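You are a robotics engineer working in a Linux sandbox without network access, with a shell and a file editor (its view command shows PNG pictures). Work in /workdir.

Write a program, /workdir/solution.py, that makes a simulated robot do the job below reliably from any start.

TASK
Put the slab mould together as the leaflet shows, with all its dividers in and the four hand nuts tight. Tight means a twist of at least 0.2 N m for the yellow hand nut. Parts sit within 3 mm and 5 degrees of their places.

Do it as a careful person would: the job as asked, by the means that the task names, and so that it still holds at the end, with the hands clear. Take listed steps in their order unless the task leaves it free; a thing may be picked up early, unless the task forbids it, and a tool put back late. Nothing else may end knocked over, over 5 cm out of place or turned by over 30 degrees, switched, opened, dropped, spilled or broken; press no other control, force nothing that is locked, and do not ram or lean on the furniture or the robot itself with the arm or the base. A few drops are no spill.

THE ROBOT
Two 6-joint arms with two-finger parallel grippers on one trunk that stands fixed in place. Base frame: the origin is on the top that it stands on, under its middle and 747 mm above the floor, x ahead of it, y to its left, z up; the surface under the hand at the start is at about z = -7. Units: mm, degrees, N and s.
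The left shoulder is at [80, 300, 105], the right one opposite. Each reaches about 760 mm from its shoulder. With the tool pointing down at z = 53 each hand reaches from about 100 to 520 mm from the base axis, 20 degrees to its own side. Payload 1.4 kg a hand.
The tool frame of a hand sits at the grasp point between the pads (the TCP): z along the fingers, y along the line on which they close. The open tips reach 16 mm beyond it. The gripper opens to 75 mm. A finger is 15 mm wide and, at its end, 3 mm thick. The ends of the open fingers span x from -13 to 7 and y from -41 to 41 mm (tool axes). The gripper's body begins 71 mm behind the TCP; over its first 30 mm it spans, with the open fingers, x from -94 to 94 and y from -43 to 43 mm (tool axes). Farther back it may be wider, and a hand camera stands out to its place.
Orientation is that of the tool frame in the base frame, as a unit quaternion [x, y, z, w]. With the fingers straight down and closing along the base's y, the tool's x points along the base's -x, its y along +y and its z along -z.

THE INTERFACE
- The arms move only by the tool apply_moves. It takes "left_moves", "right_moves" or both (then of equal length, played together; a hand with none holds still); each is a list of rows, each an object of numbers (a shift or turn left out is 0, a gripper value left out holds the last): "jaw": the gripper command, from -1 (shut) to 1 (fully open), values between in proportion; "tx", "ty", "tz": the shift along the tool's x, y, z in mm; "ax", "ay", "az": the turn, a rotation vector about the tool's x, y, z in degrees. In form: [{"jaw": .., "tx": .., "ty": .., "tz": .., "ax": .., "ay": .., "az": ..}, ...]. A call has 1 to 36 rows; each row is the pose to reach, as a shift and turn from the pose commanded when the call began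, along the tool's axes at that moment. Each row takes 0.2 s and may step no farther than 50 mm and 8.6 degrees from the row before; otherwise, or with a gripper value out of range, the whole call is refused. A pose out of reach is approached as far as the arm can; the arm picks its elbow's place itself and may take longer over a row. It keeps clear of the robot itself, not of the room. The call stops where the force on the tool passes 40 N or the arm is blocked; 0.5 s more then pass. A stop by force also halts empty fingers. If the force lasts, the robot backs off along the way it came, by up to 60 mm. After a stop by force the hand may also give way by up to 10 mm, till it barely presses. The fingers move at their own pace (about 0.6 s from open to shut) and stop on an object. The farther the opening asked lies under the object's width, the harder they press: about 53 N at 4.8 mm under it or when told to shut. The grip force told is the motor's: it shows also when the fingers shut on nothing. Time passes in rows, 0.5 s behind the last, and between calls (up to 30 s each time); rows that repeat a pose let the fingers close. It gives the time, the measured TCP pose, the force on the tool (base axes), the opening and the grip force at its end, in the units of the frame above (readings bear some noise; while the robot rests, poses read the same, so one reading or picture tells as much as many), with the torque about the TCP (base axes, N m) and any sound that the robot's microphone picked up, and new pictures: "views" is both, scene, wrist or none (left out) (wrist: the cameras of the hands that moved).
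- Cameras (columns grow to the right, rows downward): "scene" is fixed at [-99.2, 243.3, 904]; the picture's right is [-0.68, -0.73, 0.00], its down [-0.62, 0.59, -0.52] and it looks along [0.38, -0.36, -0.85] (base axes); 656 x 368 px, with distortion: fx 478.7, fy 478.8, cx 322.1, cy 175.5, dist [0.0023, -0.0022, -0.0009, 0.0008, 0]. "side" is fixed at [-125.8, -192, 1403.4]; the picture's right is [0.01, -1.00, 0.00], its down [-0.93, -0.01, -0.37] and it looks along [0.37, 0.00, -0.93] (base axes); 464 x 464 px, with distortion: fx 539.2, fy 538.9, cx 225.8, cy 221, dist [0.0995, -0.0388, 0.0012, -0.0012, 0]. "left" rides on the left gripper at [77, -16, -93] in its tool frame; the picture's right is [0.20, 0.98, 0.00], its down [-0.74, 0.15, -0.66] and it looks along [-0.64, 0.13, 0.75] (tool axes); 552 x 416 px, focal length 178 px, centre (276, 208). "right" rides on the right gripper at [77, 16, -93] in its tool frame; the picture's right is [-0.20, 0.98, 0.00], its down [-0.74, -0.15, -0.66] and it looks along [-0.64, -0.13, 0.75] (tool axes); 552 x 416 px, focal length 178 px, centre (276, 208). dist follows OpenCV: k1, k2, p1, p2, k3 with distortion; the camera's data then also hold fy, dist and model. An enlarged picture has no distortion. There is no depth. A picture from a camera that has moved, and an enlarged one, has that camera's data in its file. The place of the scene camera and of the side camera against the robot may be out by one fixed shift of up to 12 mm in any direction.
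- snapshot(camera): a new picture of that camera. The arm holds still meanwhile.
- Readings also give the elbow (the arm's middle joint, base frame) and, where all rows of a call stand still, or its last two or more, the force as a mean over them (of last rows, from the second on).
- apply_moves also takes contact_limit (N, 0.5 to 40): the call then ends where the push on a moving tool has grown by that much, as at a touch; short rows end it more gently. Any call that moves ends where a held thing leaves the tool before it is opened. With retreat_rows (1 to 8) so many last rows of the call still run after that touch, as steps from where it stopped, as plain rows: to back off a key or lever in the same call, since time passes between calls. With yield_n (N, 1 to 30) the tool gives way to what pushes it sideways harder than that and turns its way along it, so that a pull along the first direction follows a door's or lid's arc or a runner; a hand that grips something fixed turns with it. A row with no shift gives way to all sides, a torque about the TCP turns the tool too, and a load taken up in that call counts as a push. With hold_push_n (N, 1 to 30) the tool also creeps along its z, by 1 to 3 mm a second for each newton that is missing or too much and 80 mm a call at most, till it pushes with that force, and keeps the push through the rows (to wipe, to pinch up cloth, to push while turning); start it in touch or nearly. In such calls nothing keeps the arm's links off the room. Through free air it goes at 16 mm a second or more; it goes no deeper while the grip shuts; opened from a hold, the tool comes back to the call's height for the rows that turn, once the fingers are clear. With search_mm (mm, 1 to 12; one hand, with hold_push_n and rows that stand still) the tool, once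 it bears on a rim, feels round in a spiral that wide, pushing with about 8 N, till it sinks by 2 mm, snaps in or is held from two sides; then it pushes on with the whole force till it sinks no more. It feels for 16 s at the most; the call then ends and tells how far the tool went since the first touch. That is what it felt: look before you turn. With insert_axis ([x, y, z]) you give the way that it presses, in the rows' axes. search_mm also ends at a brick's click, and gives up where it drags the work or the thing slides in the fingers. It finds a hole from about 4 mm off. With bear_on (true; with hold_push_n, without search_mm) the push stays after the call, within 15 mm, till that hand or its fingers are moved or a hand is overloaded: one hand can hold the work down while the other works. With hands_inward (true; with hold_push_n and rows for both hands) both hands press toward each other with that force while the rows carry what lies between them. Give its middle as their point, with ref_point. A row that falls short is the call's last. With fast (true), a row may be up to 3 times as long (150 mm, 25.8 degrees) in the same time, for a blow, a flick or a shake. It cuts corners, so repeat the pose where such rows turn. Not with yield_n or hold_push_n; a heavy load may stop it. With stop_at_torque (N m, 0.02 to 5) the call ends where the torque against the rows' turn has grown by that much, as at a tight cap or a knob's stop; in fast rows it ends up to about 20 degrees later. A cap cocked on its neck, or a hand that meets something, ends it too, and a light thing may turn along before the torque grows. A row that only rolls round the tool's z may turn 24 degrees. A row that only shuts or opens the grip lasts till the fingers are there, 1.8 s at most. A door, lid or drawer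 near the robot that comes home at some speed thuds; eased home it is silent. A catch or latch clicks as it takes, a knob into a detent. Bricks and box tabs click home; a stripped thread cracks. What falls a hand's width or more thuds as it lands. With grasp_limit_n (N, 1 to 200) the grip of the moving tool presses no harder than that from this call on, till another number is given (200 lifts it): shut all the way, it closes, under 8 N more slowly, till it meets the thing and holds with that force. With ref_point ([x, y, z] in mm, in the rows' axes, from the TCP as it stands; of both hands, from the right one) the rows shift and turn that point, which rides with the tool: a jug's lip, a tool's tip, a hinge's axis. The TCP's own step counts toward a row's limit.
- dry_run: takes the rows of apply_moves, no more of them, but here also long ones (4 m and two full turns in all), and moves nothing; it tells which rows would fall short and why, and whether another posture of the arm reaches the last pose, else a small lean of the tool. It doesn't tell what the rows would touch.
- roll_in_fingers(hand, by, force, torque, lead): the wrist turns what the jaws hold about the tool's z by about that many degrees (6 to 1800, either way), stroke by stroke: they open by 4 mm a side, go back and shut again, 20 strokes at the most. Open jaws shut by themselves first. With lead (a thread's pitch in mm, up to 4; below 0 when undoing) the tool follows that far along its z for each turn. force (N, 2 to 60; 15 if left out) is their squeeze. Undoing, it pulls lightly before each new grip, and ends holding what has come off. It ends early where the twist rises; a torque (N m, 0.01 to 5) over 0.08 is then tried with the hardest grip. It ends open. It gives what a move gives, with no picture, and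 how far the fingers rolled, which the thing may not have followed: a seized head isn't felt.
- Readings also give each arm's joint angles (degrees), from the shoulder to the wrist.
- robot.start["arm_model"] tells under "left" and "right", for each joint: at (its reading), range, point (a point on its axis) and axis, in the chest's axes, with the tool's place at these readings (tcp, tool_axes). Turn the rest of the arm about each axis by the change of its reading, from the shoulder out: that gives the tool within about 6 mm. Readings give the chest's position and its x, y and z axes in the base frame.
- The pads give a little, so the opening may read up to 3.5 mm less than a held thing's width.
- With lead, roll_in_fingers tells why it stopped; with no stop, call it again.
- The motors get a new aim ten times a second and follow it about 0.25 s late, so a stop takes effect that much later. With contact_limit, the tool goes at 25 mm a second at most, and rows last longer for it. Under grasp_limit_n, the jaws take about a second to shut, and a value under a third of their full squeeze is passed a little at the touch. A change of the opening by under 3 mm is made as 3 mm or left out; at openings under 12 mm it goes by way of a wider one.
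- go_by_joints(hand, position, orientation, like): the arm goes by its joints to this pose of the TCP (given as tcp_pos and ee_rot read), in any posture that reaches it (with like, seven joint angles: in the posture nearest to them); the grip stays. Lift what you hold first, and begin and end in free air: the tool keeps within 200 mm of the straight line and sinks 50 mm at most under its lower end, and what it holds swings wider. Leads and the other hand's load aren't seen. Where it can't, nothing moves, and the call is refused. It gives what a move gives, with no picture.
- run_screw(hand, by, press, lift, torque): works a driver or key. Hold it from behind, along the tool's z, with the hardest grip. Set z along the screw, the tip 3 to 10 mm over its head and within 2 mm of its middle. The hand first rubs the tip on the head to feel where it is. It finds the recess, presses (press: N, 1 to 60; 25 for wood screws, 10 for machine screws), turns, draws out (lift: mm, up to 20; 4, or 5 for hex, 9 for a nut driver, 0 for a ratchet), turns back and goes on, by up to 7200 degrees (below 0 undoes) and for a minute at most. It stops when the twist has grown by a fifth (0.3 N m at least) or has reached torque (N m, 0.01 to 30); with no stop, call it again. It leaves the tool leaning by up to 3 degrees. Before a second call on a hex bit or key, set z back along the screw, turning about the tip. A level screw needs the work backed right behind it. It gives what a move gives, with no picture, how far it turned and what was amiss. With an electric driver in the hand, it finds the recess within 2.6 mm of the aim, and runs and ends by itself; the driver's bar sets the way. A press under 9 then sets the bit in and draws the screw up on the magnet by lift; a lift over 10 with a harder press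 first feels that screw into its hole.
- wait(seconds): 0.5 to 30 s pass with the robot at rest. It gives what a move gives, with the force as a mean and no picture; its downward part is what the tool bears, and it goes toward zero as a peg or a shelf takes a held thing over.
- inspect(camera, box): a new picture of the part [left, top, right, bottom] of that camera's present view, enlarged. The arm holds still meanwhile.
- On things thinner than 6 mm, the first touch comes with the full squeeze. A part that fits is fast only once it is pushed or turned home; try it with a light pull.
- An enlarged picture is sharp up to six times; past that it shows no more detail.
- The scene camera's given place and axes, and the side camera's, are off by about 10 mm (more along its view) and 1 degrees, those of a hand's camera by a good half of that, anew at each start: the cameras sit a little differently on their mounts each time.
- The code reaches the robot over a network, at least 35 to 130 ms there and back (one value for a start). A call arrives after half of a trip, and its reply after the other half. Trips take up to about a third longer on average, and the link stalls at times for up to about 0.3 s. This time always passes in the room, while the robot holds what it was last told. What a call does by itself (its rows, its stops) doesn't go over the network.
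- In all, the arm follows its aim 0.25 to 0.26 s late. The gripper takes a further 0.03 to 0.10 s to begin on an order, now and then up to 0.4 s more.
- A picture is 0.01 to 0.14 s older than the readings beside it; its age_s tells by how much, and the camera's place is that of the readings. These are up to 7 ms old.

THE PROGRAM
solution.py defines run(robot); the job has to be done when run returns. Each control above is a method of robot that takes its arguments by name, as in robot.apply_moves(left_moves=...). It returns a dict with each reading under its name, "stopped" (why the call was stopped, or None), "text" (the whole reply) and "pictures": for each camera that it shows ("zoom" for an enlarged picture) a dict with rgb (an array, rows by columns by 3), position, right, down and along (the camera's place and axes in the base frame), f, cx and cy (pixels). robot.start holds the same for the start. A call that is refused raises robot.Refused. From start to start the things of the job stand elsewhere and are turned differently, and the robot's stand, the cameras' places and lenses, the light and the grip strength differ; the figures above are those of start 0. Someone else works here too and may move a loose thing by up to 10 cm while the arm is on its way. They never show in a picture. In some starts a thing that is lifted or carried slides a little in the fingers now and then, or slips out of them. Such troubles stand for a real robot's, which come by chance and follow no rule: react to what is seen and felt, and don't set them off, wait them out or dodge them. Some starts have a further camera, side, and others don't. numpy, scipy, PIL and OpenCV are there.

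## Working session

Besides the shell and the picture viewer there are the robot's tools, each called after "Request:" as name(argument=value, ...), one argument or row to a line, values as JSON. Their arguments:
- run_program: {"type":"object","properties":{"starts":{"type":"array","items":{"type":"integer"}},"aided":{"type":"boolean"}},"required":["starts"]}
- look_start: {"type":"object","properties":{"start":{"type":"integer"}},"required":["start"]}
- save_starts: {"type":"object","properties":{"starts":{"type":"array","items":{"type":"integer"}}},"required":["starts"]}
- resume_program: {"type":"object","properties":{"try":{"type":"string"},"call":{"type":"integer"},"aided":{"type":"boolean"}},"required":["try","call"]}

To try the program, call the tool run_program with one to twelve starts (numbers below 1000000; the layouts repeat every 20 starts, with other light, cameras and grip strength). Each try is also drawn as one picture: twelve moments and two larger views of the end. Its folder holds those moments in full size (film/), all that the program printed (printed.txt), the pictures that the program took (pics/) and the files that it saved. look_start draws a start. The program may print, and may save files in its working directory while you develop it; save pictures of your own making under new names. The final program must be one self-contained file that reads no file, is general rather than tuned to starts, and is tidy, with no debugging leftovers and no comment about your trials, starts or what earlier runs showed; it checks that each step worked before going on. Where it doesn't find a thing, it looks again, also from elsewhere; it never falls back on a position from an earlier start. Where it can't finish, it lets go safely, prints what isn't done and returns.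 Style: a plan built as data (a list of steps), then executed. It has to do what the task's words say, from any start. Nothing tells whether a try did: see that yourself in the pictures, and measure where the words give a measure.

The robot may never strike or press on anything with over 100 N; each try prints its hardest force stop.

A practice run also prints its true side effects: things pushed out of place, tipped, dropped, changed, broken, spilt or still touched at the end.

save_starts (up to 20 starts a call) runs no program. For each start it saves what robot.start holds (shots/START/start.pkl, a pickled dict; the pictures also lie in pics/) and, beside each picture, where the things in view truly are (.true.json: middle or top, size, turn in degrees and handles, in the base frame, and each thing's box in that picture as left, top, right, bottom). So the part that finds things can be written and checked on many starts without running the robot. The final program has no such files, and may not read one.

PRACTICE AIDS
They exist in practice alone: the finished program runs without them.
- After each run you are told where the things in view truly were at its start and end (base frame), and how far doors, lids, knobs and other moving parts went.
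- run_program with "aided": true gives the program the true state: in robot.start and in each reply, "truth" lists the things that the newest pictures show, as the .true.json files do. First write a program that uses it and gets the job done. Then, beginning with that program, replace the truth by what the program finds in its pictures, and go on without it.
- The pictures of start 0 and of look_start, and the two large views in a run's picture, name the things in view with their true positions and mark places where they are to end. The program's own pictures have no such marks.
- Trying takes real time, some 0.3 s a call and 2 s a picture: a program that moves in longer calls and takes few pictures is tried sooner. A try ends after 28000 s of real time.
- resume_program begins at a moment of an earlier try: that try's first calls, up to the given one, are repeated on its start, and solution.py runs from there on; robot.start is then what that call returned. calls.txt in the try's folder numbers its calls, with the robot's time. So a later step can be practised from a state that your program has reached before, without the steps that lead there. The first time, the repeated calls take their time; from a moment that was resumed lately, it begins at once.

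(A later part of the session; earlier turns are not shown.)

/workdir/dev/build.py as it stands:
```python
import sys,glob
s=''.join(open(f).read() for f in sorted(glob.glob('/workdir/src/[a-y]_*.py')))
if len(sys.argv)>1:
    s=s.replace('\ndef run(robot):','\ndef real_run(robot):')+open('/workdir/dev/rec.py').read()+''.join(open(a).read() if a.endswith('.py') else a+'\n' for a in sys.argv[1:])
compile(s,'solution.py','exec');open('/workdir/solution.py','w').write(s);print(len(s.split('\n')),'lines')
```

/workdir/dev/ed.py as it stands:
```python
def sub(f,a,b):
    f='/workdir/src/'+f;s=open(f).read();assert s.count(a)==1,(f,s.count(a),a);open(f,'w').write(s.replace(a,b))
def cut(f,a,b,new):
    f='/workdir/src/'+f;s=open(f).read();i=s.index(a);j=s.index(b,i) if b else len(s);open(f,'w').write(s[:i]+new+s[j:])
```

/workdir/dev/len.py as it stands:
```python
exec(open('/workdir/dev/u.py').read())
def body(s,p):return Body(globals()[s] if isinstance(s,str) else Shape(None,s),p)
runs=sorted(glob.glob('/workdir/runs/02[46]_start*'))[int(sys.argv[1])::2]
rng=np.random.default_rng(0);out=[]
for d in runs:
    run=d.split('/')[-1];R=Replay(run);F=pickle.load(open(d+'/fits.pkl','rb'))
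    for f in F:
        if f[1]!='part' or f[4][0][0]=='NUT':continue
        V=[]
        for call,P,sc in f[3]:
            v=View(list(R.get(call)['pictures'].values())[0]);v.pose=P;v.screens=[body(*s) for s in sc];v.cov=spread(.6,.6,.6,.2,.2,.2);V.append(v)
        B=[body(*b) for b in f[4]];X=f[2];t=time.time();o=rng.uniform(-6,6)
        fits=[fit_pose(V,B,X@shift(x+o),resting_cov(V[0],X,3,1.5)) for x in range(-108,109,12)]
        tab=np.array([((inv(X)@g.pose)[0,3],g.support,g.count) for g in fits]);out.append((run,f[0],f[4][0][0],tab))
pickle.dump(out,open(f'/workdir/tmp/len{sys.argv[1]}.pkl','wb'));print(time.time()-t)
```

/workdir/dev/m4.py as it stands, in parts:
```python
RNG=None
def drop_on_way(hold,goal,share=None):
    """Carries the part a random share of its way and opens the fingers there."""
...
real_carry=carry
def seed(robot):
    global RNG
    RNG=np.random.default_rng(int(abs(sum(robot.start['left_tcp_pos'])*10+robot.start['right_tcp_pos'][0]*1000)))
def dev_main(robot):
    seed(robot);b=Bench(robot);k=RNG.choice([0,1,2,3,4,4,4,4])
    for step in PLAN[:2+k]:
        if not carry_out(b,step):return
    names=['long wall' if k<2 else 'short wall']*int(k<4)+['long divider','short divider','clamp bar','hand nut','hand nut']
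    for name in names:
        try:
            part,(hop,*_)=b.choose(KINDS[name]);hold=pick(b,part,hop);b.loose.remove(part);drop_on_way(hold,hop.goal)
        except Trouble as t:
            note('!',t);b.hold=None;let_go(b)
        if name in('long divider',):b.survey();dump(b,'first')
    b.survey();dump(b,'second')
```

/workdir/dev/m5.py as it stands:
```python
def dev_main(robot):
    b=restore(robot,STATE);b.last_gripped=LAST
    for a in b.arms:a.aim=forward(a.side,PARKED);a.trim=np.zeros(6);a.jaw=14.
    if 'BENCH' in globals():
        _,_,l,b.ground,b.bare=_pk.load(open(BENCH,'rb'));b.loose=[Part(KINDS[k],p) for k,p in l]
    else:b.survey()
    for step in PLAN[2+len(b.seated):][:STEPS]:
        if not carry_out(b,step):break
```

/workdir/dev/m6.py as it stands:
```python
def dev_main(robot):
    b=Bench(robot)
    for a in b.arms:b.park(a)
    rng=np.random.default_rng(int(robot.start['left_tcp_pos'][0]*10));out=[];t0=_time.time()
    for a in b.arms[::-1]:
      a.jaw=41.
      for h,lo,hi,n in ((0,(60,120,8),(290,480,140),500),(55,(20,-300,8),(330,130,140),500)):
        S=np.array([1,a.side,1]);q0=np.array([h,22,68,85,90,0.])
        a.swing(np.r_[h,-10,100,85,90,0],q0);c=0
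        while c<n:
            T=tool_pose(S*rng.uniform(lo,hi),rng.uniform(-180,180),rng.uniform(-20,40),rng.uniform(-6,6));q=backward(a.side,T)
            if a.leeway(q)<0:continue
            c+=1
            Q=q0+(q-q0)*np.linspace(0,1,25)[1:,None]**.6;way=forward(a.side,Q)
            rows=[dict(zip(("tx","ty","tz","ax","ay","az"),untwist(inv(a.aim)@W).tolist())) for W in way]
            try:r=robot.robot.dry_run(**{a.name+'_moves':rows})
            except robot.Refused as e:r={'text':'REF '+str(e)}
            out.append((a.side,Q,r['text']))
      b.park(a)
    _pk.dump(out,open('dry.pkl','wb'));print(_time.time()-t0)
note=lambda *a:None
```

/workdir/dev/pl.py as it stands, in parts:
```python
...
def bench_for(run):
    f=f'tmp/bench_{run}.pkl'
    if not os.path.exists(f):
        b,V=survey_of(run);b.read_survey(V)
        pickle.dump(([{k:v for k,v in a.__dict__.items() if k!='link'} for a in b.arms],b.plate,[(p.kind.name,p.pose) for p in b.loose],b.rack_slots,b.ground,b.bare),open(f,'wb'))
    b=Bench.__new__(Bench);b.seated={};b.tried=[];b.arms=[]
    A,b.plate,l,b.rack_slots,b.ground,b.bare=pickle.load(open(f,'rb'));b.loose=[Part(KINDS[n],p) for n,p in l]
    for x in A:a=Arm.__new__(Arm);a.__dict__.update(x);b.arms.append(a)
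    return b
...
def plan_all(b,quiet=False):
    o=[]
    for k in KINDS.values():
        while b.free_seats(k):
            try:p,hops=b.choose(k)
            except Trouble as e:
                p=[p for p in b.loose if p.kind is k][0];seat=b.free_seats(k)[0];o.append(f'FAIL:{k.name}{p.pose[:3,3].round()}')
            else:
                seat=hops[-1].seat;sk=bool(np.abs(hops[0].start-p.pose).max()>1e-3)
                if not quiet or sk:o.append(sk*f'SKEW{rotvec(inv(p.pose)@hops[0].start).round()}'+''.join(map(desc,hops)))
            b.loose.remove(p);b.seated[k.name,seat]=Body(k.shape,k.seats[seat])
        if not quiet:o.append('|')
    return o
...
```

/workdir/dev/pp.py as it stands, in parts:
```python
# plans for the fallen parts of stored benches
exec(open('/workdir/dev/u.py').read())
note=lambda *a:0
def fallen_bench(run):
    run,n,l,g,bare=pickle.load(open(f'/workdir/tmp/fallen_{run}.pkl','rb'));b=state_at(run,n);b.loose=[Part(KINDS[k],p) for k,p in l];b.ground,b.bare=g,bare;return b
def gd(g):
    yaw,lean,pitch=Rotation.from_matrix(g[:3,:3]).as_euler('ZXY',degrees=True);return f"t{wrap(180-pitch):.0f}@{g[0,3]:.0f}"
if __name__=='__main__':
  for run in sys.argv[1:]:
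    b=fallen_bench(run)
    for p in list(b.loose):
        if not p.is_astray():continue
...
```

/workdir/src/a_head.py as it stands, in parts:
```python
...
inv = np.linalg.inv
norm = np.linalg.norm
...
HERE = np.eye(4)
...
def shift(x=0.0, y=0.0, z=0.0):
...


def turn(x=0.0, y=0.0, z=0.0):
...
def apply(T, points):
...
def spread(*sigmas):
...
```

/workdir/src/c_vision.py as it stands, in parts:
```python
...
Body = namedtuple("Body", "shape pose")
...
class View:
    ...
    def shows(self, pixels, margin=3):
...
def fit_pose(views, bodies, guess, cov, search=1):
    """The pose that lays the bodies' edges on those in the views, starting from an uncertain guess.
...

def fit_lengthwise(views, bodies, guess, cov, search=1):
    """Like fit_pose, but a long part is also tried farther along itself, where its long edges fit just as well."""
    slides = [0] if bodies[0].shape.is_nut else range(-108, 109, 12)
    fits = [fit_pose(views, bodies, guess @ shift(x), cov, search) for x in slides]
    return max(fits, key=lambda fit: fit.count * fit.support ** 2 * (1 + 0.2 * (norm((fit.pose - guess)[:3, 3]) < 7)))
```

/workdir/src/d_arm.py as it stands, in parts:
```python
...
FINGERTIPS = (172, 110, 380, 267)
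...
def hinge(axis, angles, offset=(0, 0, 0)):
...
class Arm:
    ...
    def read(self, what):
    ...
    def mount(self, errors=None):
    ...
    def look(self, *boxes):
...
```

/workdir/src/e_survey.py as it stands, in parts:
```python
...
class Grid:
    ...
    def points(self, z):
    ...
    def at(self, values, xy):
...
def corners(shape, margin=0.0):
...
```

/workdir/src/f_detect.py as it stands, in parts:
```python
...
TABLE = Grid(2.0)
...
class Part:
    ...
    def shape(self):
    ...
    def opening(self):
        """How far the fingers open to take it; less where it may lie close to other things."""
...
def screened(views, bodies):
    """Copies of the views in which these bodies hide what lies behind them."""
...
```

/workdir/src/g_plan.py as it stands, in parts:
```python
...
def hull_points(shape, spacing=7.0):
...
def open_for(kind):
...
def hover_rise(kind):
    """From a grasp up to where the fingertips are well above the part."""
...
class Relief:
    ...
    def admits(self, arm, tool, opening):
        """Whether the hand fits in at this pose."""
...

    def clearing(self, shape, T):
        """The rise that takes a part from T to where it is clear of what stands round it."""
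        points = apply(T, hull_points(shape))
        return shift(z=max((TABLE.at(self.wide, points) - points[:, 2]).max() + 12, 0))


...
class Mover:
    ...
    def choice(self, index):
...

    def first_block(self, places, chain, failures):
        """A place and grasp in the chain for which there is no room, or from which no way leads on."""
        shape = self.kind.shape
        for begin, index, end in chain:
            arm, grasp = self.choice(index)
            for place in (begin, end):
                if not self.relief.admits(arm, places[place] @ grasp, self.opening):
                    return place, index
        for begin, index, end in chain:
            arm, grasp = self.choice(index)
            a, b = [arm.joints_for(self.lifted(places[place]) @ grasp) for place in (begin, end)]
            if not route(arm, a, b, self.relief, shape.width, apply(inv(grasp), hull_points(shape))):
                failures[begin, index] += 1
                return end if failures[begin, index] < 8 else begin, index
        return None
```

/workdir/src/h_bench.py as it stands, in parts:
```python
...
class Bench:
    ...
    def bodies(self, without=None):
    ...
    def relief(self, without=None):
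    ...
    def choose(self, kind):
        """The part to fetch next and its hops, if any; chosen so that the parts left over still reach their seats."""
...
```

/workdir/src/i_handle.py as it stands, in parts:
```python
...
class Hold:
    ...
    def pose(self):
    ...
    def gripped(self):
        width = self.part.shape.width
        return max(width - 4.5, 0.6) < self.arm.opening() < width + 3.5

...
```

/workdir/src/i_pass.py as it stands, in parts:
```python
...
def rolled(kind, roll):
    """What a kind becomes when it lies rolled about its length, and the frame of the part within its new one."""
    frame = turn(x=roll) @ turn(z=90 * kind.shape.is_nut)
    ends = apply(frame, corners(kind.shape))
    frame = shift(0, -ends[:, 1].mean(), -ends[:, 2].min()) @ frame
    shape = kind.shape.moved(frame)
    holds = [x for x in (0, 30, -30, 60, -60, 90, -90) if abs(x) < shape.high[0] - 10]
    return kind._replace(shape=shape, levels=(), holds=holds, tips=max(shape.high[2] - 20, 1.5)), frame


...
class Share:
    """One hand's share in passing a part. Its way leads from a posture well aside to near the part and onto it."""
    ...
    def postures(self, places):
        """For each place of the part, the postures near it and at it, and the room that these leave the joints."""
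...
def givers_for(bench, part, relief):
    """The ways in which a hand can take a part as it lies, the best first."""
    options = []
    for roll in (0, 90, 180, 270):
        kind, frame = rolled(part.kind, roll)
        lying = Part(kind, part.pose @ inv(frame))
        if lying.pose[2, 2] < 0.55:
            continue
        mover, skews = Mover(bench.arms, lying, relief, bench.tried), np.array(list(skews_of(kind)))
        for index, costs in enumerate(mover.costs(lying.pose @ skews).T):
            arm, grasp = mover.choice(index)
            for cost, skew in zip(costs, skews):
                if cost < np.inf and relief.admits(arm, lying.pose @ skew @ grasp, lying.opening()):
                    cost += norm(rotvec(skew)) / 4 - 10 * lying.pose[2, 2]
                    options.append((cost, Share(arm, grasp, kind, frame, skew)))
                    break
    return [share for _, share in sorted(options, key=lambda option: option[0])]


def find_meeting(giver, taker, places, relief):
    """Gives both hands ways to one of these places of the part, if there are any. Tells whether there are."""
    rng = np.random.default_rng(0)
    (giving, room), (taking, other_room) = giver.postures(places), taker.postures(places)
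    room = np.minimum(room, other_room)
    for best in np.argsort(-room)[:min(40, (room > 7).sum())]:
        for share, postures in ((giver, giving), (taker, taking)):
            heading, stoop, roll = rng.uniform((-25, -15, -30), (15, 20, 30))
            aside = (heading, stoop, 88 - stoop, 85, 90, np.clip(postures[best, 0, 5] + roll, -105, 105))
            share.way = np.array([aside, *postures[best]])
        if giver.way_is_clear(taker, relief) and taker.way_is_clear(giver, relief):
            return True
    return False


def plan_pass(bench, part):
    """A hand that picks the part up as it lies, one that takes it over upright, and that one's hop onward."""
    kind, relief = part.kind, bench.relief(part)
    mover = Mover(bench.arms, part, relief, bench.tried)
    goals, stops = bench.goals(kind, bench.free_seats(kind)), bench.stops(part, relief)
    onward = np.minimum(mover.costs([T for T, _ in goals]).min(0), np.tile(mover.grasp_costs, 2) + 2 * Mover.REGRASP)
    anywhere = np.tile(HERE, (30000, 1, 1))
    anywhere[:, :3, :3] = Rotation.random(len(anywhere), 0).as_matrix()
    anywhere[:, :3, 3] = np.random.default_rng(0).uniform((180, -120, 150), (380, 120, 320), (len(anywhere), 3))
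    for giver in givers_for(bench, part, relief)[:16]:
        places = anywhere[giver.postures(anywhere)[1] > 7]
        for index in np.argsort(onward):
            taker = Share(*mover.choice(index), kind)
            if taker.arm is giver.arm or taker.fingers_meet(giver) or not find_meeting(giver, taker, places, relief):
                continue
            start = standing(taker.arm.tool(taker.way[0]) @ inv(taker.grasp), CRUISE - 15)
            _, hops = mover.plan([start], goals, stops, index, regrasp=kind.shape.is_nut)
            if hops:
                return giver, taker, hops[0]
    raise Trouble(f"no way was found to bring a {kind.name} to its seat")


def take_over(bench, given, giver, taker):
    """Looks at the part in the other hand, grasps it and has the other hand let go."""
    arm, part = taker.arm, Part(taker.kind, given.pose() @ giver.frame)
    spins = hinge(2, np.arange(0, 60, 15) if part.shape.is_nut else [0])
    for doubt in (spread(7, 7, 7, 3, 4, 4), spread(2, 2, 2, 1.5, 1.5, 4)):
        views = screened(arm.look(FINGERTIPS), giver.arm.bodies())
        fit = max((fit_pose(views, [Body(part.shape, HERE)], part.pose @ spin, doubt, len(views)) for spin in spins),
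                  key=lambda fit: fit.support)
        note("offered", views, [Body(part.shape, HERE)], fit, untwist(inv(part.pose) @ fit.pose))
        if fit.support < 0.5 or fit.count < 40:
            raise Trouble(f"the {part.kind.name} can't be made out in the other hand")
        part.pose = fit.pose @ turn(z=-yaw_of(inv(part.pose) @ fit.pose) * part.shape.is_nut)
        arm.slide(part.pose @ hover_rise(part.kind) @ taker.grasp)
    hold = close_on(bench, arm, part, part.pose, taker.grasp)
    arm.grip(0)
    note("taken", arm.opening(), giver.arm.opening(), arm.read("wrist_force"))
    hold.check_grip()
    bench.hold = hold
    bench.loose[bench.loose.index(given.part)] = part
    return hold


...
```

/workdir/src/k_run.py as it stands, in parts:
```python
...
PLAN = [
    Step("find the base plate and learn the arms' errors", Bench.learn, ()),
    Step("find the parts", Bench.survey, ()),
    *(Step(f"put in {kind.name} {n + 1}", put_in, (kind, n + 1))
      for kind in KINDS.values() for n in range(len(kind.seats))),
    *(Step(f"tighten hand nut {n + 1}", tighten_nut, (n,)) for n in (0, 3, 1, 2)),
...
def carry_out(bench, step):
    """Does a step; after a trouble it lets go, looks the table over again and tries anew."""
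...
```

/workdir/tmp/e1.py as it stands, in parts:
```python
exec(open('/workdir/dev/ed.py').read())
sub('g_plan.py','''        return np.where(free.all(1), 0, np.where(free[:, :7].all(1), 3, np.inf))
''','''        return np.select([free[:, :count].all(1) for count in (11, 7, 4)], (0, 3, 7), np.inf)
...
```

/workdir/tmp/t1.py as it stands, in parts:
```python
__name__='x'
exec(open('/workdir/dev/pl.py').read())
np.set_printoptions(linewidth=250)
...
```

View /workdir/tmp/a.png

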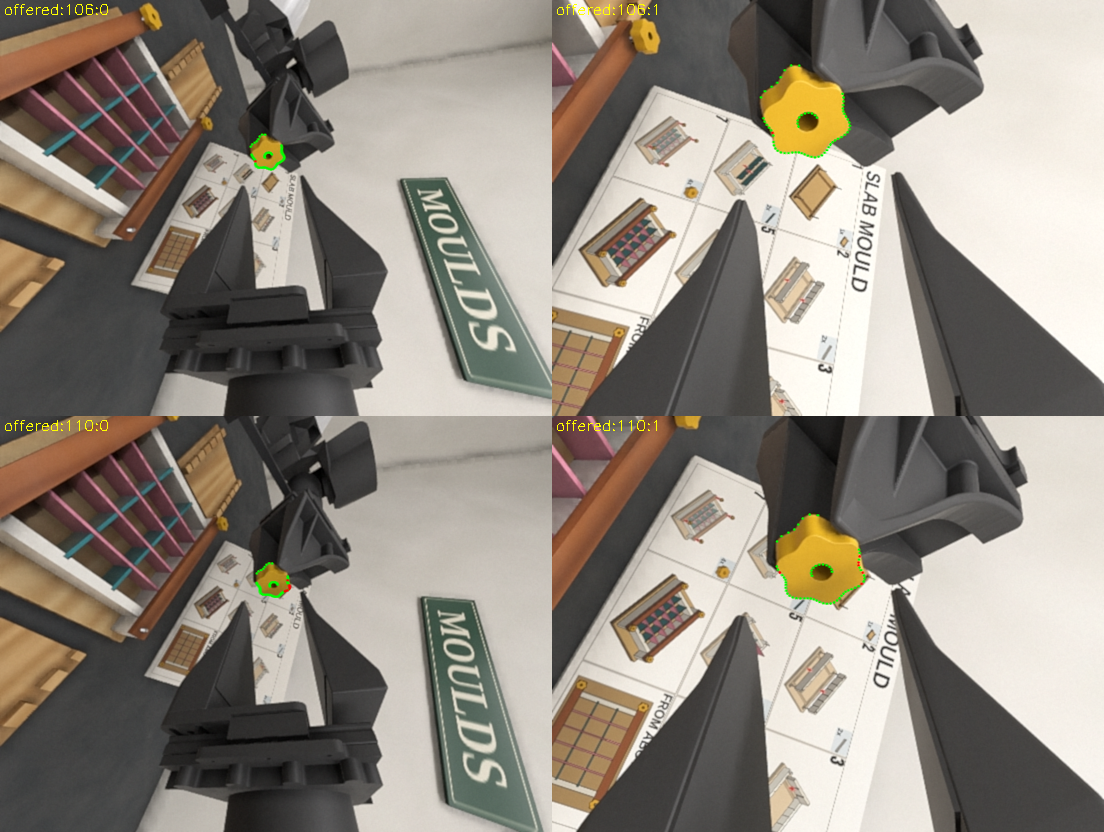

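```bash
cd /workdir && cat > tmp/e.py <<'EOF'
exec(open('/workdir/dev/ed.py').read())
sub('i_pass.py','''    frame = turn(x=roll) @ turn(z=90 * kind.shape.is_nut)
    ends = apply(frame, corners(kind.shape))
    frame = shift(0, -ends[:, 1].mean(), -ends[:, 2].min()) @ frame
''','''    ends = apply(turn(x=roll), corners(kind.shape))
    frame = shift(0, -ends[:, 1].mean(), -ends[:, 2].min()) @ turn(x=roll)
''')
sub('i_pass.py','taker = Share(*mover.choice(index), kind)','taker = Share(*mover.choice(index), kind, turn(z=90 * kind.shape.is_nut))')
sub('i_pass.py','given.pose() @ giver.frame)','given.pose() @ giver.frame @ inv(taker.frame))')
sub('i_pass.py','relief.admits(arm, lying.pose @ skew @ grasp, lying.opening())','mover.can_take(index, lying.pose @ skew)')
sub('i_pass.py','''            arm, grasp = mover.choice(index)
            for cost, skew''','''            for cost, skew''')
sub('i_pass.py','Share(arm, grasp, kind, frame, skew)','Share(*mover.choice(index), kind, frame, skew)')
sub('i_handle.py','''        width = self.part.shape.width
        return max(width - 4.5, 0.6) < self.arm.opening() < width + 3.5''','''        shape = self.part.shape
        return max(shape.width - (7 if shape.is_nut else 4.5), 0.6) < self.arm.opening() < shape.width + 3.5''')
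sub('g_plan.py','''    def clearing(self, shape, T):''','''    def shows(self, eye, points):
        """Which of the points can be seen from the eye."""
        rays = np.linspace(points, np.broadcast_to(eye, points.shape), 40)[1:]
        return (rays[..., 2] > TABLE.at(self.close, rays)).all(0)

    def clearing(self, shape, T):''')
sub('g_plan.py','''    def first_block(self''','''    def can_take(self, index, T):
        """Whether there is room for a grasp of the part at T, and its hand's camera sees the part beforehand."""
        (arm, grasp), shape = self.choice(index), self.kind.shape
        eye = (T @ hover_rise(self.kind) @ grasp @ arm.mount())[:3, 3]
        top = apply(T, hull_points(shape, 12) * (1, 1, 0) + (0, 0, shape.high[2]))
        return self.relief.admits(arm, T @ grasp, self.opening) and self.relief.shows(eye, top).mean() > 0.45

    def first_block(self''')
sub('g_plan.py','''            for place in (begin, end):
                if not self.relief.admits(arm, places[place] @ grasp, self.opening):
                    return place, index
''','''            if not self.can_take(index, places[begin]):
                return begin, index
            if not self.relief.admits(arm, places[end] @ grasp, open_for(self.kind)):
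                return end, index
''')
EOF
python3 tmp/e.py; export OMP_NUM_THREADS=1; (timeout 550 python3 dev/pp.py 026_start103 026_start111 024_start89 025_start0 025_start2 025_start4 > tmp/pp0.txt 2>&1 &) ; timeout 550 python3 dev/pp.py 025_start5 025_start6 025_start8 025_start12 025_start14 > tmp/pp1.txt 2>&1; sleep 15; cat tmp/pp0.txt tmp/pp1.txt | grep "nut\|FAIL" | cut -c1-110;  python3 dev/build.py dev/m5.py "STATE='/workdir/runs/026_start111/state_1384.gz';LAST='hand nut';STEPS=1;TRIES=2;BENCH='/workdir/tmp/fallen_026_start111.pkl'"
```

```text
start103 hand nut [ 362. -115.   33.] [ 0. -0. -1.] FAIL givers 0 2 s
start111 hand nut [339. -74.  33.] [ 0.  0. -1.] pass left t15@1 t15@-1 [  32.    8.  142.  -68.   29. -100.] 
start0 hand nut [ 360. -288.   58.] [ 0.03 -0.01  1.  ] direct [('right', 't15@1')] 2 s
start2 hand nut [477. 306.  13.] [ 0.  0. -1.] pass left t7@-1 t7@-1 [ 38.  -1. 136. -67.  31.  30.] [ 15. -29
start4 hand nut [366. 312.  21.] [ 0. -0. -1.] FAIL givers 0 2 s
start4 hand nut [358. 166.   8.] [0. 0. 1.] FAIL givers 0 15 s
start5 short divider [405. 470.  20.] [0. 0. 1.] FAIL givers 0 1 s
start5 hand nut [315. 131.  20.] [0. 0. 1.] direct [('left', 't0@-1'), ('left', 't7@2')] 6 s
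start6 hand nut [431. 146.  20.] [0. 0. 1.] direct [('left', 't22@-2')] 2 s
start8 hand nut [160. 255.  13.] [ 0. -0. -1.] pass left t-20@1 t7@1 [ 33. -13. 107.  28.  33. -37.] [ 33. -27
start8 hand nut [235. 113.  13.] [ 0. -0. -1.] pass left t7@-1 t7@1 [ 19. -35. 125.  33.  28.  52.] [ 56. -16.
start12 hand nut [241.  58.  13.] [ 0.  0. -1.] pass right t7@-1 t7@1 [ 36.  -7. 127. -48.  29.  12.] [ 15. -2
start12 hand nut [456. 142.  13.] [ 0.  0. -1.] pass left t7@1 t7@1 [ 25.  -1. 123. -61.  26.  36.] [ 20. -10.
2766 lines
```

Request:
resume_program(
  try="026_start111",
  call=1534,
)

```text
start 111: the program ran to its end; ended at 1751 s after 172 calls; force stops 0; side effects: none; picture: runs/030_start111/film.png
truly, at the start (base frame, mm): long mould wall middle [317.0, -258.0, 23.0], turned -4.0 degrees; short mould wall middle [323.0, -175.0, 23.0], turned -4.0 degrees; long mould wall middle [320.0, -217.0, 23.0], turned -4.0 degrees; short mould wall middle [326.0, -133.0, 23.0], turned -4.0 degrees; long divider middle [353.0, 446.0, 19.0], turned 3.0 degrees; long divider middle [355.0, 414.0, 19.0], turned 3.0 degrees; short divider middle [357.0, 382.0, 19.0], turned 3.0 degrees; short divider middle [359.0, 350.0, 19.0], turned 3.0 degrees; short divider middle [360.0, 318.0, 19.0], turned 3.0 degrees; short divider middle [362.0, 286.0, 19.0], turned 3.0 degrees; clamp bar middle [346.0, -322.0, -3.0], turned 1.0 degrees; clamp bar middle [212.0, -434.0, -3.0], turned 174.0 degrees; yellow hand nut middle [408.0, 512.0, -3.0], turned -121.0 degrees; yellow hand nut middle [224.0, 308.0, -3.0], turned 23.0 degrees; yellow hand nut middle [546.0, 569.0, -3.0], turned 131.0 degrees; yellow hand nut middle [267.0, 527.0, -3.0],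 turned 170.0 degrees
truly, at the end (base frame, mm): long mould wall middle [223.0, 76.0, 27.0], turned -89.0 degrees; short mould wall middle [311.0, -38.0, 27.0], turned 1.0 degrees; long mould wall middle [397.0, 79.0, 27.0], turned 91.0 degrees; short mould wall middle [309.0, 192.0, 27.0], turned -179.0 degrees; long divider middle [283.0, 76.0, 31.0], turned -89.0 degrees; long divider middle [337.0, 77.0, 31.0], turned -89.0 degrees; short divider middle [309.0, 143.0, 31.0], turned 1.0 degrees; short divider middle [310.0, 11.0, 31.0], turned 1.0 degrees; short divider middle [310.0, 99.0, 31.0], turned 1.0 degrees; short divider middle [310.0, 55.0, 31.0], turned 1.0 degrees; clamp bar middle [397.0, 79.0, 57.0], turned 91.0 degrees; clamp bar middle [224.0, 75.0, 57.0], turned -89.0 degrees; yellow hand nut middle [226.0, -64.0, 75.0], turned 34.0 degrees; yellow hand nut middle [394.0, 217.0, 75.0], turned -162.0 degrees; yellow hand nut middle [138.0, 52.0, -3.0], turned -28.0 degrees; yellow hand nut middle [222.0, 214.0, 75.0], turned 9.0 degrees
put in hand nut 4: the right arm can't reach there
put in hand nut 4: the hand nut is not where it was
real s 294 cpu 27 calls 172
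```

```bash
cd /workdir && grep -v "^[0-9]* mould" runs/030_start111/notes.txt | cut -c1-220
```

```text
1 hop hand nut pass left [   1.49    2.57   19.15  -15.69   -9.06 -119.2 ] [ -1.49   2.57  19.15  -7.85 -13.6  -59.64] [ 31.9    7.8  142.21 -68.18  29.33 -99.59] [ 13.69   9.04 102.6   53.84  24.21  90.66] None
5 part sup 0.88 n 21 sd [0.37 0.95 1.15 0.42 0.42 1.33] [ 1.45 -0.48 -0.04 -0.    0.    0.  ]
9 gripped 24.0 [-0.19 -0.33  0.23 -0.13  0.08  0.  ]
17 offered sup 0.99 n 138 sd [0.56 0.5  0.62 0.71 0.61 0.8 ] [ -0.65   1.34   4.32   4.04 -10.8   58.3 ]
21 offered sup 0.94 n 133 sd [0.21 0.51 0.5  0.51 0.76 0.7 ] [-0.28 -0.53  0.08  0.18 -0.81  0.17]
27 ! TROUBLE 1522.9 the right arm can't reach there
32 set down [-0.48 -5.36  5.63 -1.27 -0.84 -0.15]
127 ! mould at 0.8 0.58 [ 0.44  0.67  0.17  0.01  0.01 -0.02]
127 ! in seat hand nut 3 0.17 93 [ 0.87 -0.17 -5.    5.02  2.29 17.2 ]
127 ! fallen hand nut 0.94 [339.15 -79.72  33.  ] [ 0. -0. -1.]
127 hop hand nut pass right [ -1.87  -3.23  19.52  11.51 -19.94  59.23] [ -1.87   3.23  19.52 -11.51 -19.94 -59.23] [ 12.49  -2.52 135.77 -65.24  21.93  97.53] [ 34.51  -0.39 137.65 -74.31  44.15   3.12] None
131 part sup 0.83 n 137 sd [0.3  0.39 0.41 0.36 0.36 0.68] [ 0.63 -0.52  0.   -0.07  0.23 -0.36]
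136 gripped 24.3 [-0.08 -0.15  0.31 -0.1   0.06 -0.  ]
143 offered sup 0.99 n 107 sd [0.17 0.65 0.59 0.85 1.11 1.  ] [ 1.97 -0.4   1.89 -0.71 -6.32 30.3 ]
147 offered sup 0.98 n 106 sd [0.15 0.66 0.49 0.72 0.85 1.01] [ 0.13 -0.11  0.06  0.12 -1.36 32.3 ]
151 taken 24.3 24.3 [0.5 0.3 1.1]
160 set down [-1.3  -1.1  -0.58 -0.2   0.09 -0.28]
163 hop hand nut right [-1.02 -1.77 18.42  3.67 -6.35 59.92] 3 [399.74 -71.86  72.  ]
168 part sup 0.29 n 59 sd [0.35 0.43 0.75 0.42 0.4  0.96] [-1.18  1.21  0.81  0.08 -0.08 -0.36]
168 part sup 0.29 n 60 sd [0.34 0.42 0.73 0.42 0.4  1.26] [-1.05  1.42  0.47  0.06 -0.07 -1.54]
168 ! TROUBLE 1741.6 the hand nut is not where it was
```

```bash
cd /workdir && cat > tmp/e.py <<'EOF'
exec(open('/workdir/dev/ed.py').read())
cut('c_vision.py','def fit_lengthwise(',None,'''def fit_widely(views, bodies, guess, cov, search=1):
    """Like fit_pose, but a nut is also tried turned, and a long part slid along itself, as much fits there too."""
    changes = hinge(2, (0, 20, -20)) if bodies[0].shape.is_nut else [shift(x) for x in range(-108, 109, 12)]
    fits = [fit_pose(views, bodies, guess @ change, cov, search) for change in changes]
    return max(fits, key=lambda fit: fit.count * fit.support ** 2 * (1 + 0.2 * (norm((fit.pose - guess)[:3, 3]) < 7)))
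''')
cut('i_pass.py','''    spins = hinge''','''        note("offered"''','''    for doubt in (spread(7, 7, 7, 4, 4, 5), spread(2, 2, 2, 1.5, 1.5, 5)):
        views = screened(arm.look(FINGERTIPS), giver.arm.bodies())
        fit = fit_widely(views, [Body(part.shape, HERE)], part.pose, doubt, len(views))
''')
sub('i_pass.py','''    room = np.minimum(room, other_room)
''','''    room = np.minimum(room, other_room)
    for swivel in giver.tools[1] @ hinge(1, (-13, 13)) @ inv(giver.tools[1]):
        room[room > 7] = np.minimum(room[room > 7], taker.postures(places[room > 7] @ swivel)[1] + 5)
''')
EOF
python3 tmp/e.py; sed -i 's/fit_lengthwise/fit_widely/' src/*.py dev/len.py; export OMP_NUM_THREADS=1; (timeout 550 python3 dev/pp.py 026_start103 026_start111 024_start89 025_start0 025_start2 025_start4 > tmp/pp0.txt 2>&1 &) ; timeout 550 python3 dev/pp.py 025_start5 025_start6 025_start8 025_start12 025_start14 > tmp/pp1.txt 2>&1; sleep 15; cat tmp/pp0.txt tmp/pp1.txt | grep -v direct | cut -c1-180
```

```text
start103 hand nut [ 362. -115.   33.] [ 0. -0. -1.] FAIL givers 0 2 s
start111 hand nut [339. -74.  33.] [ 0.  0. -1.] pass left t15@1 t0@-1 [ 17.   1. 109.  -2.  25.  58.] [ 26.  -4. 132. -58.  35.   3.] None 5 s
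start89 short wall [167. -25.   8.] [ 0. -1.  0.] pass left t7@-30 t37@45 [ 61. -15. 115.  39.  86. -78.] [ 28. -23. 130.  30.  42.  33.] 0 4 s
start0 long divider [335.  39.  52.] [-0.01 -1.   -0.03] pass left t7@0 t7@-44 [  64.   -1.  102.   50.   89. -101.] [21. 19. 92. 59. 29. 10.] 0 1 s
start2 hand nut [477. 306.  13.] [ 0.  0. -1.] pass left t7@-1 t7@1 [ 26.  -2. 119. -29.  23.  98.] [ 24. -23. 133. -31.  37.  18.] None 5 s
start2 long divider [320. 293.  50.] [ 0.   -1.    0.01] pass left t7@0 t7@-44 [ 64.  -4. 103.  49.  87. -96.] [23. 13. 98. 47. 30. 12.] 0 1 s
start2 short divider [343. 112.   2.] [ 0. -1.  0.] pass left t7@60 t7@2 [ 76.  -3. 104.  47.  93. -86.] [ 23.   4. 111.  45.  30.  12.] 3 1 s
start4 hand nut [366. 312.  21.] [ 0. -0. -1.] FAIL givers 0 2 s
start4 short divider [384. 179.  45.] [ 0.01 -1.   -0.01] pass left t7@0 t7@-50 [ 67.  -3. 102.  49.  88. -92.] [ 23.  12. 100.  50.  29.   8.] 3 1 s
start4 hand nut [358. 166.   8.] [0. 0. 1.] FAIL givers 0 19 s
start5 short divider [405. 470.  20.] [0. 0. 1.] FAIL givers 0 1 s
start5 long divider [316. 262.  48.] [ 0.22  0.97 -0.05] pass left t0@30 t30@-44 [ 40.  -6. 113.  -0.  94.  60.] [ 19. -10. 113.  23.  51.  -5.] 0 1 s
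start6 long divider [374.  37.  47.] [-0.2   0.98 -0.07] pass right t0@0 t15@-44 [  55.   -0.   90.   66.   84. -100.] [26. 20. 84. 54. 26. 25.] 0 1 s
start6 clamp bar [ 366. -177.   52.] [ 0.28 -0.93  0.23] pass right t7@0 t7@-70 [ 10. -20. 127.  25.  43.  35.] [58.  9. 84. 52. 82. 51.] 0 4 s
start8 hand nut [160. 255.  13.] [ 0. -0. -1.] pass left t-20@1 t7@1 [ 32. -28. 154. -34.  30.  33.] [ 43. -27. 142.  -4.  32. -66.] None 4 s
start8 hand nut [235. 113.  13.] [ 0. -0. -1.] pass left t7@-1 t7@1 [ 19.  -6. 139. -48.  24.  63.] [ 33.  -3. 142. -63.  35. -13.] None 5 s
start12 hand nut [241.  58.  13.] [ 0.  0. -1.] pass right t7@-1 t0@-1 [ 23. -17. 142. -48.  33.  71.] [ 34. -19. 135. -29.  31. -36.] None 6 s
start12 hand nut [456. 142.  13.] [ 0.  0. -1.] pass left t7@1 t0@-1 [ 25.  -1. 123. -61.  26.  36.] [ 26. -23. 129. -14.  31. -73.] None 5 s
start12 long divider [332. -94.  45.] [ 0.2  -0.98 -0.  ] pass right t7@0 t30@-44 [ 27.   9. 105.   9.  50.  61.] [ 36.  -8. 107.  33.  88.  37.] 0 1 s
start12 short divider [357.  90.   2.] [ 0. -1.  0.] pass left t7@-60 t7@2 [28. -3. 95. 38. 88. 21.] [ 37.   5. 122. -23.  58.  50.] 3 1 s
start14 short divider [367. 251.   1.] [ 0.   -0.81  0.59] pass left t0@-60 t7@2 [ 14.  -6. 111.  24.  51.  29.] [43.  8. 98. 28. 74. 29.] 3 1 s
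```

```bash
cd /workdir && python3 - <<'EOF'
s=open('dev/pl.py').read()
s=s.replace("""            try:p,hops=b.choose(k)
""","""            try:
                p,hops=b.choose(k)
                if not hops:raise Trouble
""").replace("b.tried=[];b.arms=[]","b.tried=[];b.arms=[];b.last_gripped=None")
open('dev/pl.py','w').write(s)
EOF
export OMP_NUM_THREADS=1; (timeout 570 python3 dev/pl.py 0 > tmp/pl0.txt 2>&1 &) ; timeout 570 python3 dev/pl.py 1 > tmp/pl1.txt 2>&1; sleep 5; cat tmp/pl0.txt tmp/pl1.txt
```

```text
start0 16 edge 716.0 r15 r15@44>(200,190)l7>(200,190)r22 | r7 r15 | l22@44 l30@44 | r15 r15 r22 l22 | r7 r15 | r0 l15 r0 SKEW[ 0.  0. 20.]l43>(170,40)r15 | 29 s
start2 16 edge 694.0 r15 r7>(252,-16)l7 | r7 r-10 | l7 l15 | l7 l15 l15 l-10@50 | r7 r7 | l7 l0 l30 l30>(140,130)r7 | 41 s
start4 16 edge 736.0 r15 r-20 | r7 r7>(200,40)l7 | l15 l15 | l15 l15 l22 l37 | r7 r15 | l7 l7 l7>(200,10)r7 l7>(200,10)r0 | 40 s
start6 16 edge 778.0 r22 r7>(170,-530)r7 | r7 r37 | l7 l15 | l15 l15 l15 l15 | r7 r22 | l7 l15 l22 l43 | 24 s
start8 16 edge 718.0 r15 r0@44 | r7 r-10@45>(170,100)l7 | l22 l15@44 | l15 l22 r30 l37 | r7 r7 | l0 l15 r7 l0>(200,100)r7 | 90 s
start50 16 edge 722.0 r22 r7>(285,-79)r7 | r7 r7>(170,10)l7 | l15 l15 | l15 l15 l15 l30 | r7 r15 | l7 l15 l30 l22>(140,-80)r0 | 26 s
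start12 16 edge 646.0 r7 r0@44 | r7 r7 | l15@44 l22@44 | r15 l15 r0@50 l-10@50 | r7 r7 | l7 l15 r22 l0>(200,70)r0 | 21 s
start14 16 edge 658.0 r15 r22@44 | r7 r7>(140,-50)l7 | l7 l7 | l7 l0 l15 l15 | r7 r22@35 | l7 l7 l-10 l30 | 21 s
start41 16 edge 716.0 r22@44 r0>(290,-500)r15 | r7 l7 | l7 l7 | l7 l7 l7 l7 | r7 r15@70 | l7 l7 l15 l30 | 26 s
start43 16 edge 678.0 r22 r15>(250,96)l7 | r7 r7>(280,56)l7 | l7 l7 | l15 l15 l15 l15 | r7 r15@35 | l0 l7 l7 l43 | 30 s
start5 16 edge 716.0 l7 l0 | l0 l15 | l15 l15 | l15 l15 l15 l15 | l-10@70 r15>(440,-20)l15@35 | l7 l7 l37 SKEW[ -6. -10.   0.]l43>(290,460)l7 | 26 s
start47 16 edge 704.0 r7 r22 | r7 r7>(140,-50)l7 | l7 l7 | l15 l15 l15 l15 | r7 r15 | l7 l0 l7 l22 | 20 s
start49 16 edge 736.0 r30@44 r15>(170,160)l7 | r7 r7>(170,-50)l7 | l7 l7 | l7 l15 l15 l15 | r7 r22@35 | l7 l0 l15 l30 | 24 s
start51 16 edge 702.0 r22@44 r15>(303,40)l0 | r7 r7>(140,10)l7 | l7 l7 | l0 l15 l15 l15 | r7 r22@35 | l0 l7 l7 l30 | 21 s
start53 16 edge 694.0 r7 r0@44>(256,-94)r7 | r7 r0 | l7 l15 | l15 l15 l15 r0@50 | r7 r7 | l7 r7 l0 l37 | 25 s
start15 16 edge 746.0 r7 r22 | r7 l37@45 | l7 l15 | l15 l15 l15 l15 | r7 r15 | l7 l7 l22 l-10>(170,10)r7 | 25 s
start17 16 edge 734.0 r7 r7@44 | r7 r7>(320,-440)r7 | l15 l15@44 | l15 r15 r0@50 l22 | r7 r15 | l7 l7 l0>(260,70)r7 l7>(260,70)r7 | 28 s
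start59 16 edge 756.0 r22 r0>(200,-590)r7 | r7 r30@45 | l7 l7 | l15 l15 l15 l15 | r7 r15 | l7 l7 r15 l22 | 21 s
```

```bash
cd /workdir && python3 - <<'EOF'
s=open('dev/m4.py').read()
s=s[:s.index('def dev_main')]+'''def dev_main(robot):
    global carry
    seed(robot);b=Bench(robot);drops=[2+RNG.integers(4),6+RNG.integers(2),8+RNG.integers(4),12+RNG.integers(2),14+RNG.integers(4)];armed=[]
    def carry(hold,goal):
        if armed:armed.pop();return drop_on_way(hold,goal)
        real_carry(hold,goal)
    for i,step in enumerate(PLAN[:18]):
        armed[:]=[1]*(i in drops)
        if not carry_out(b,step):print('GAVE UP',step.words);return
'''
open('dev/m6.py','w').write(s)
EOF
python3 dev/build.py dev/m6.py "TRIES=4"
```

```text
2783 lines
```

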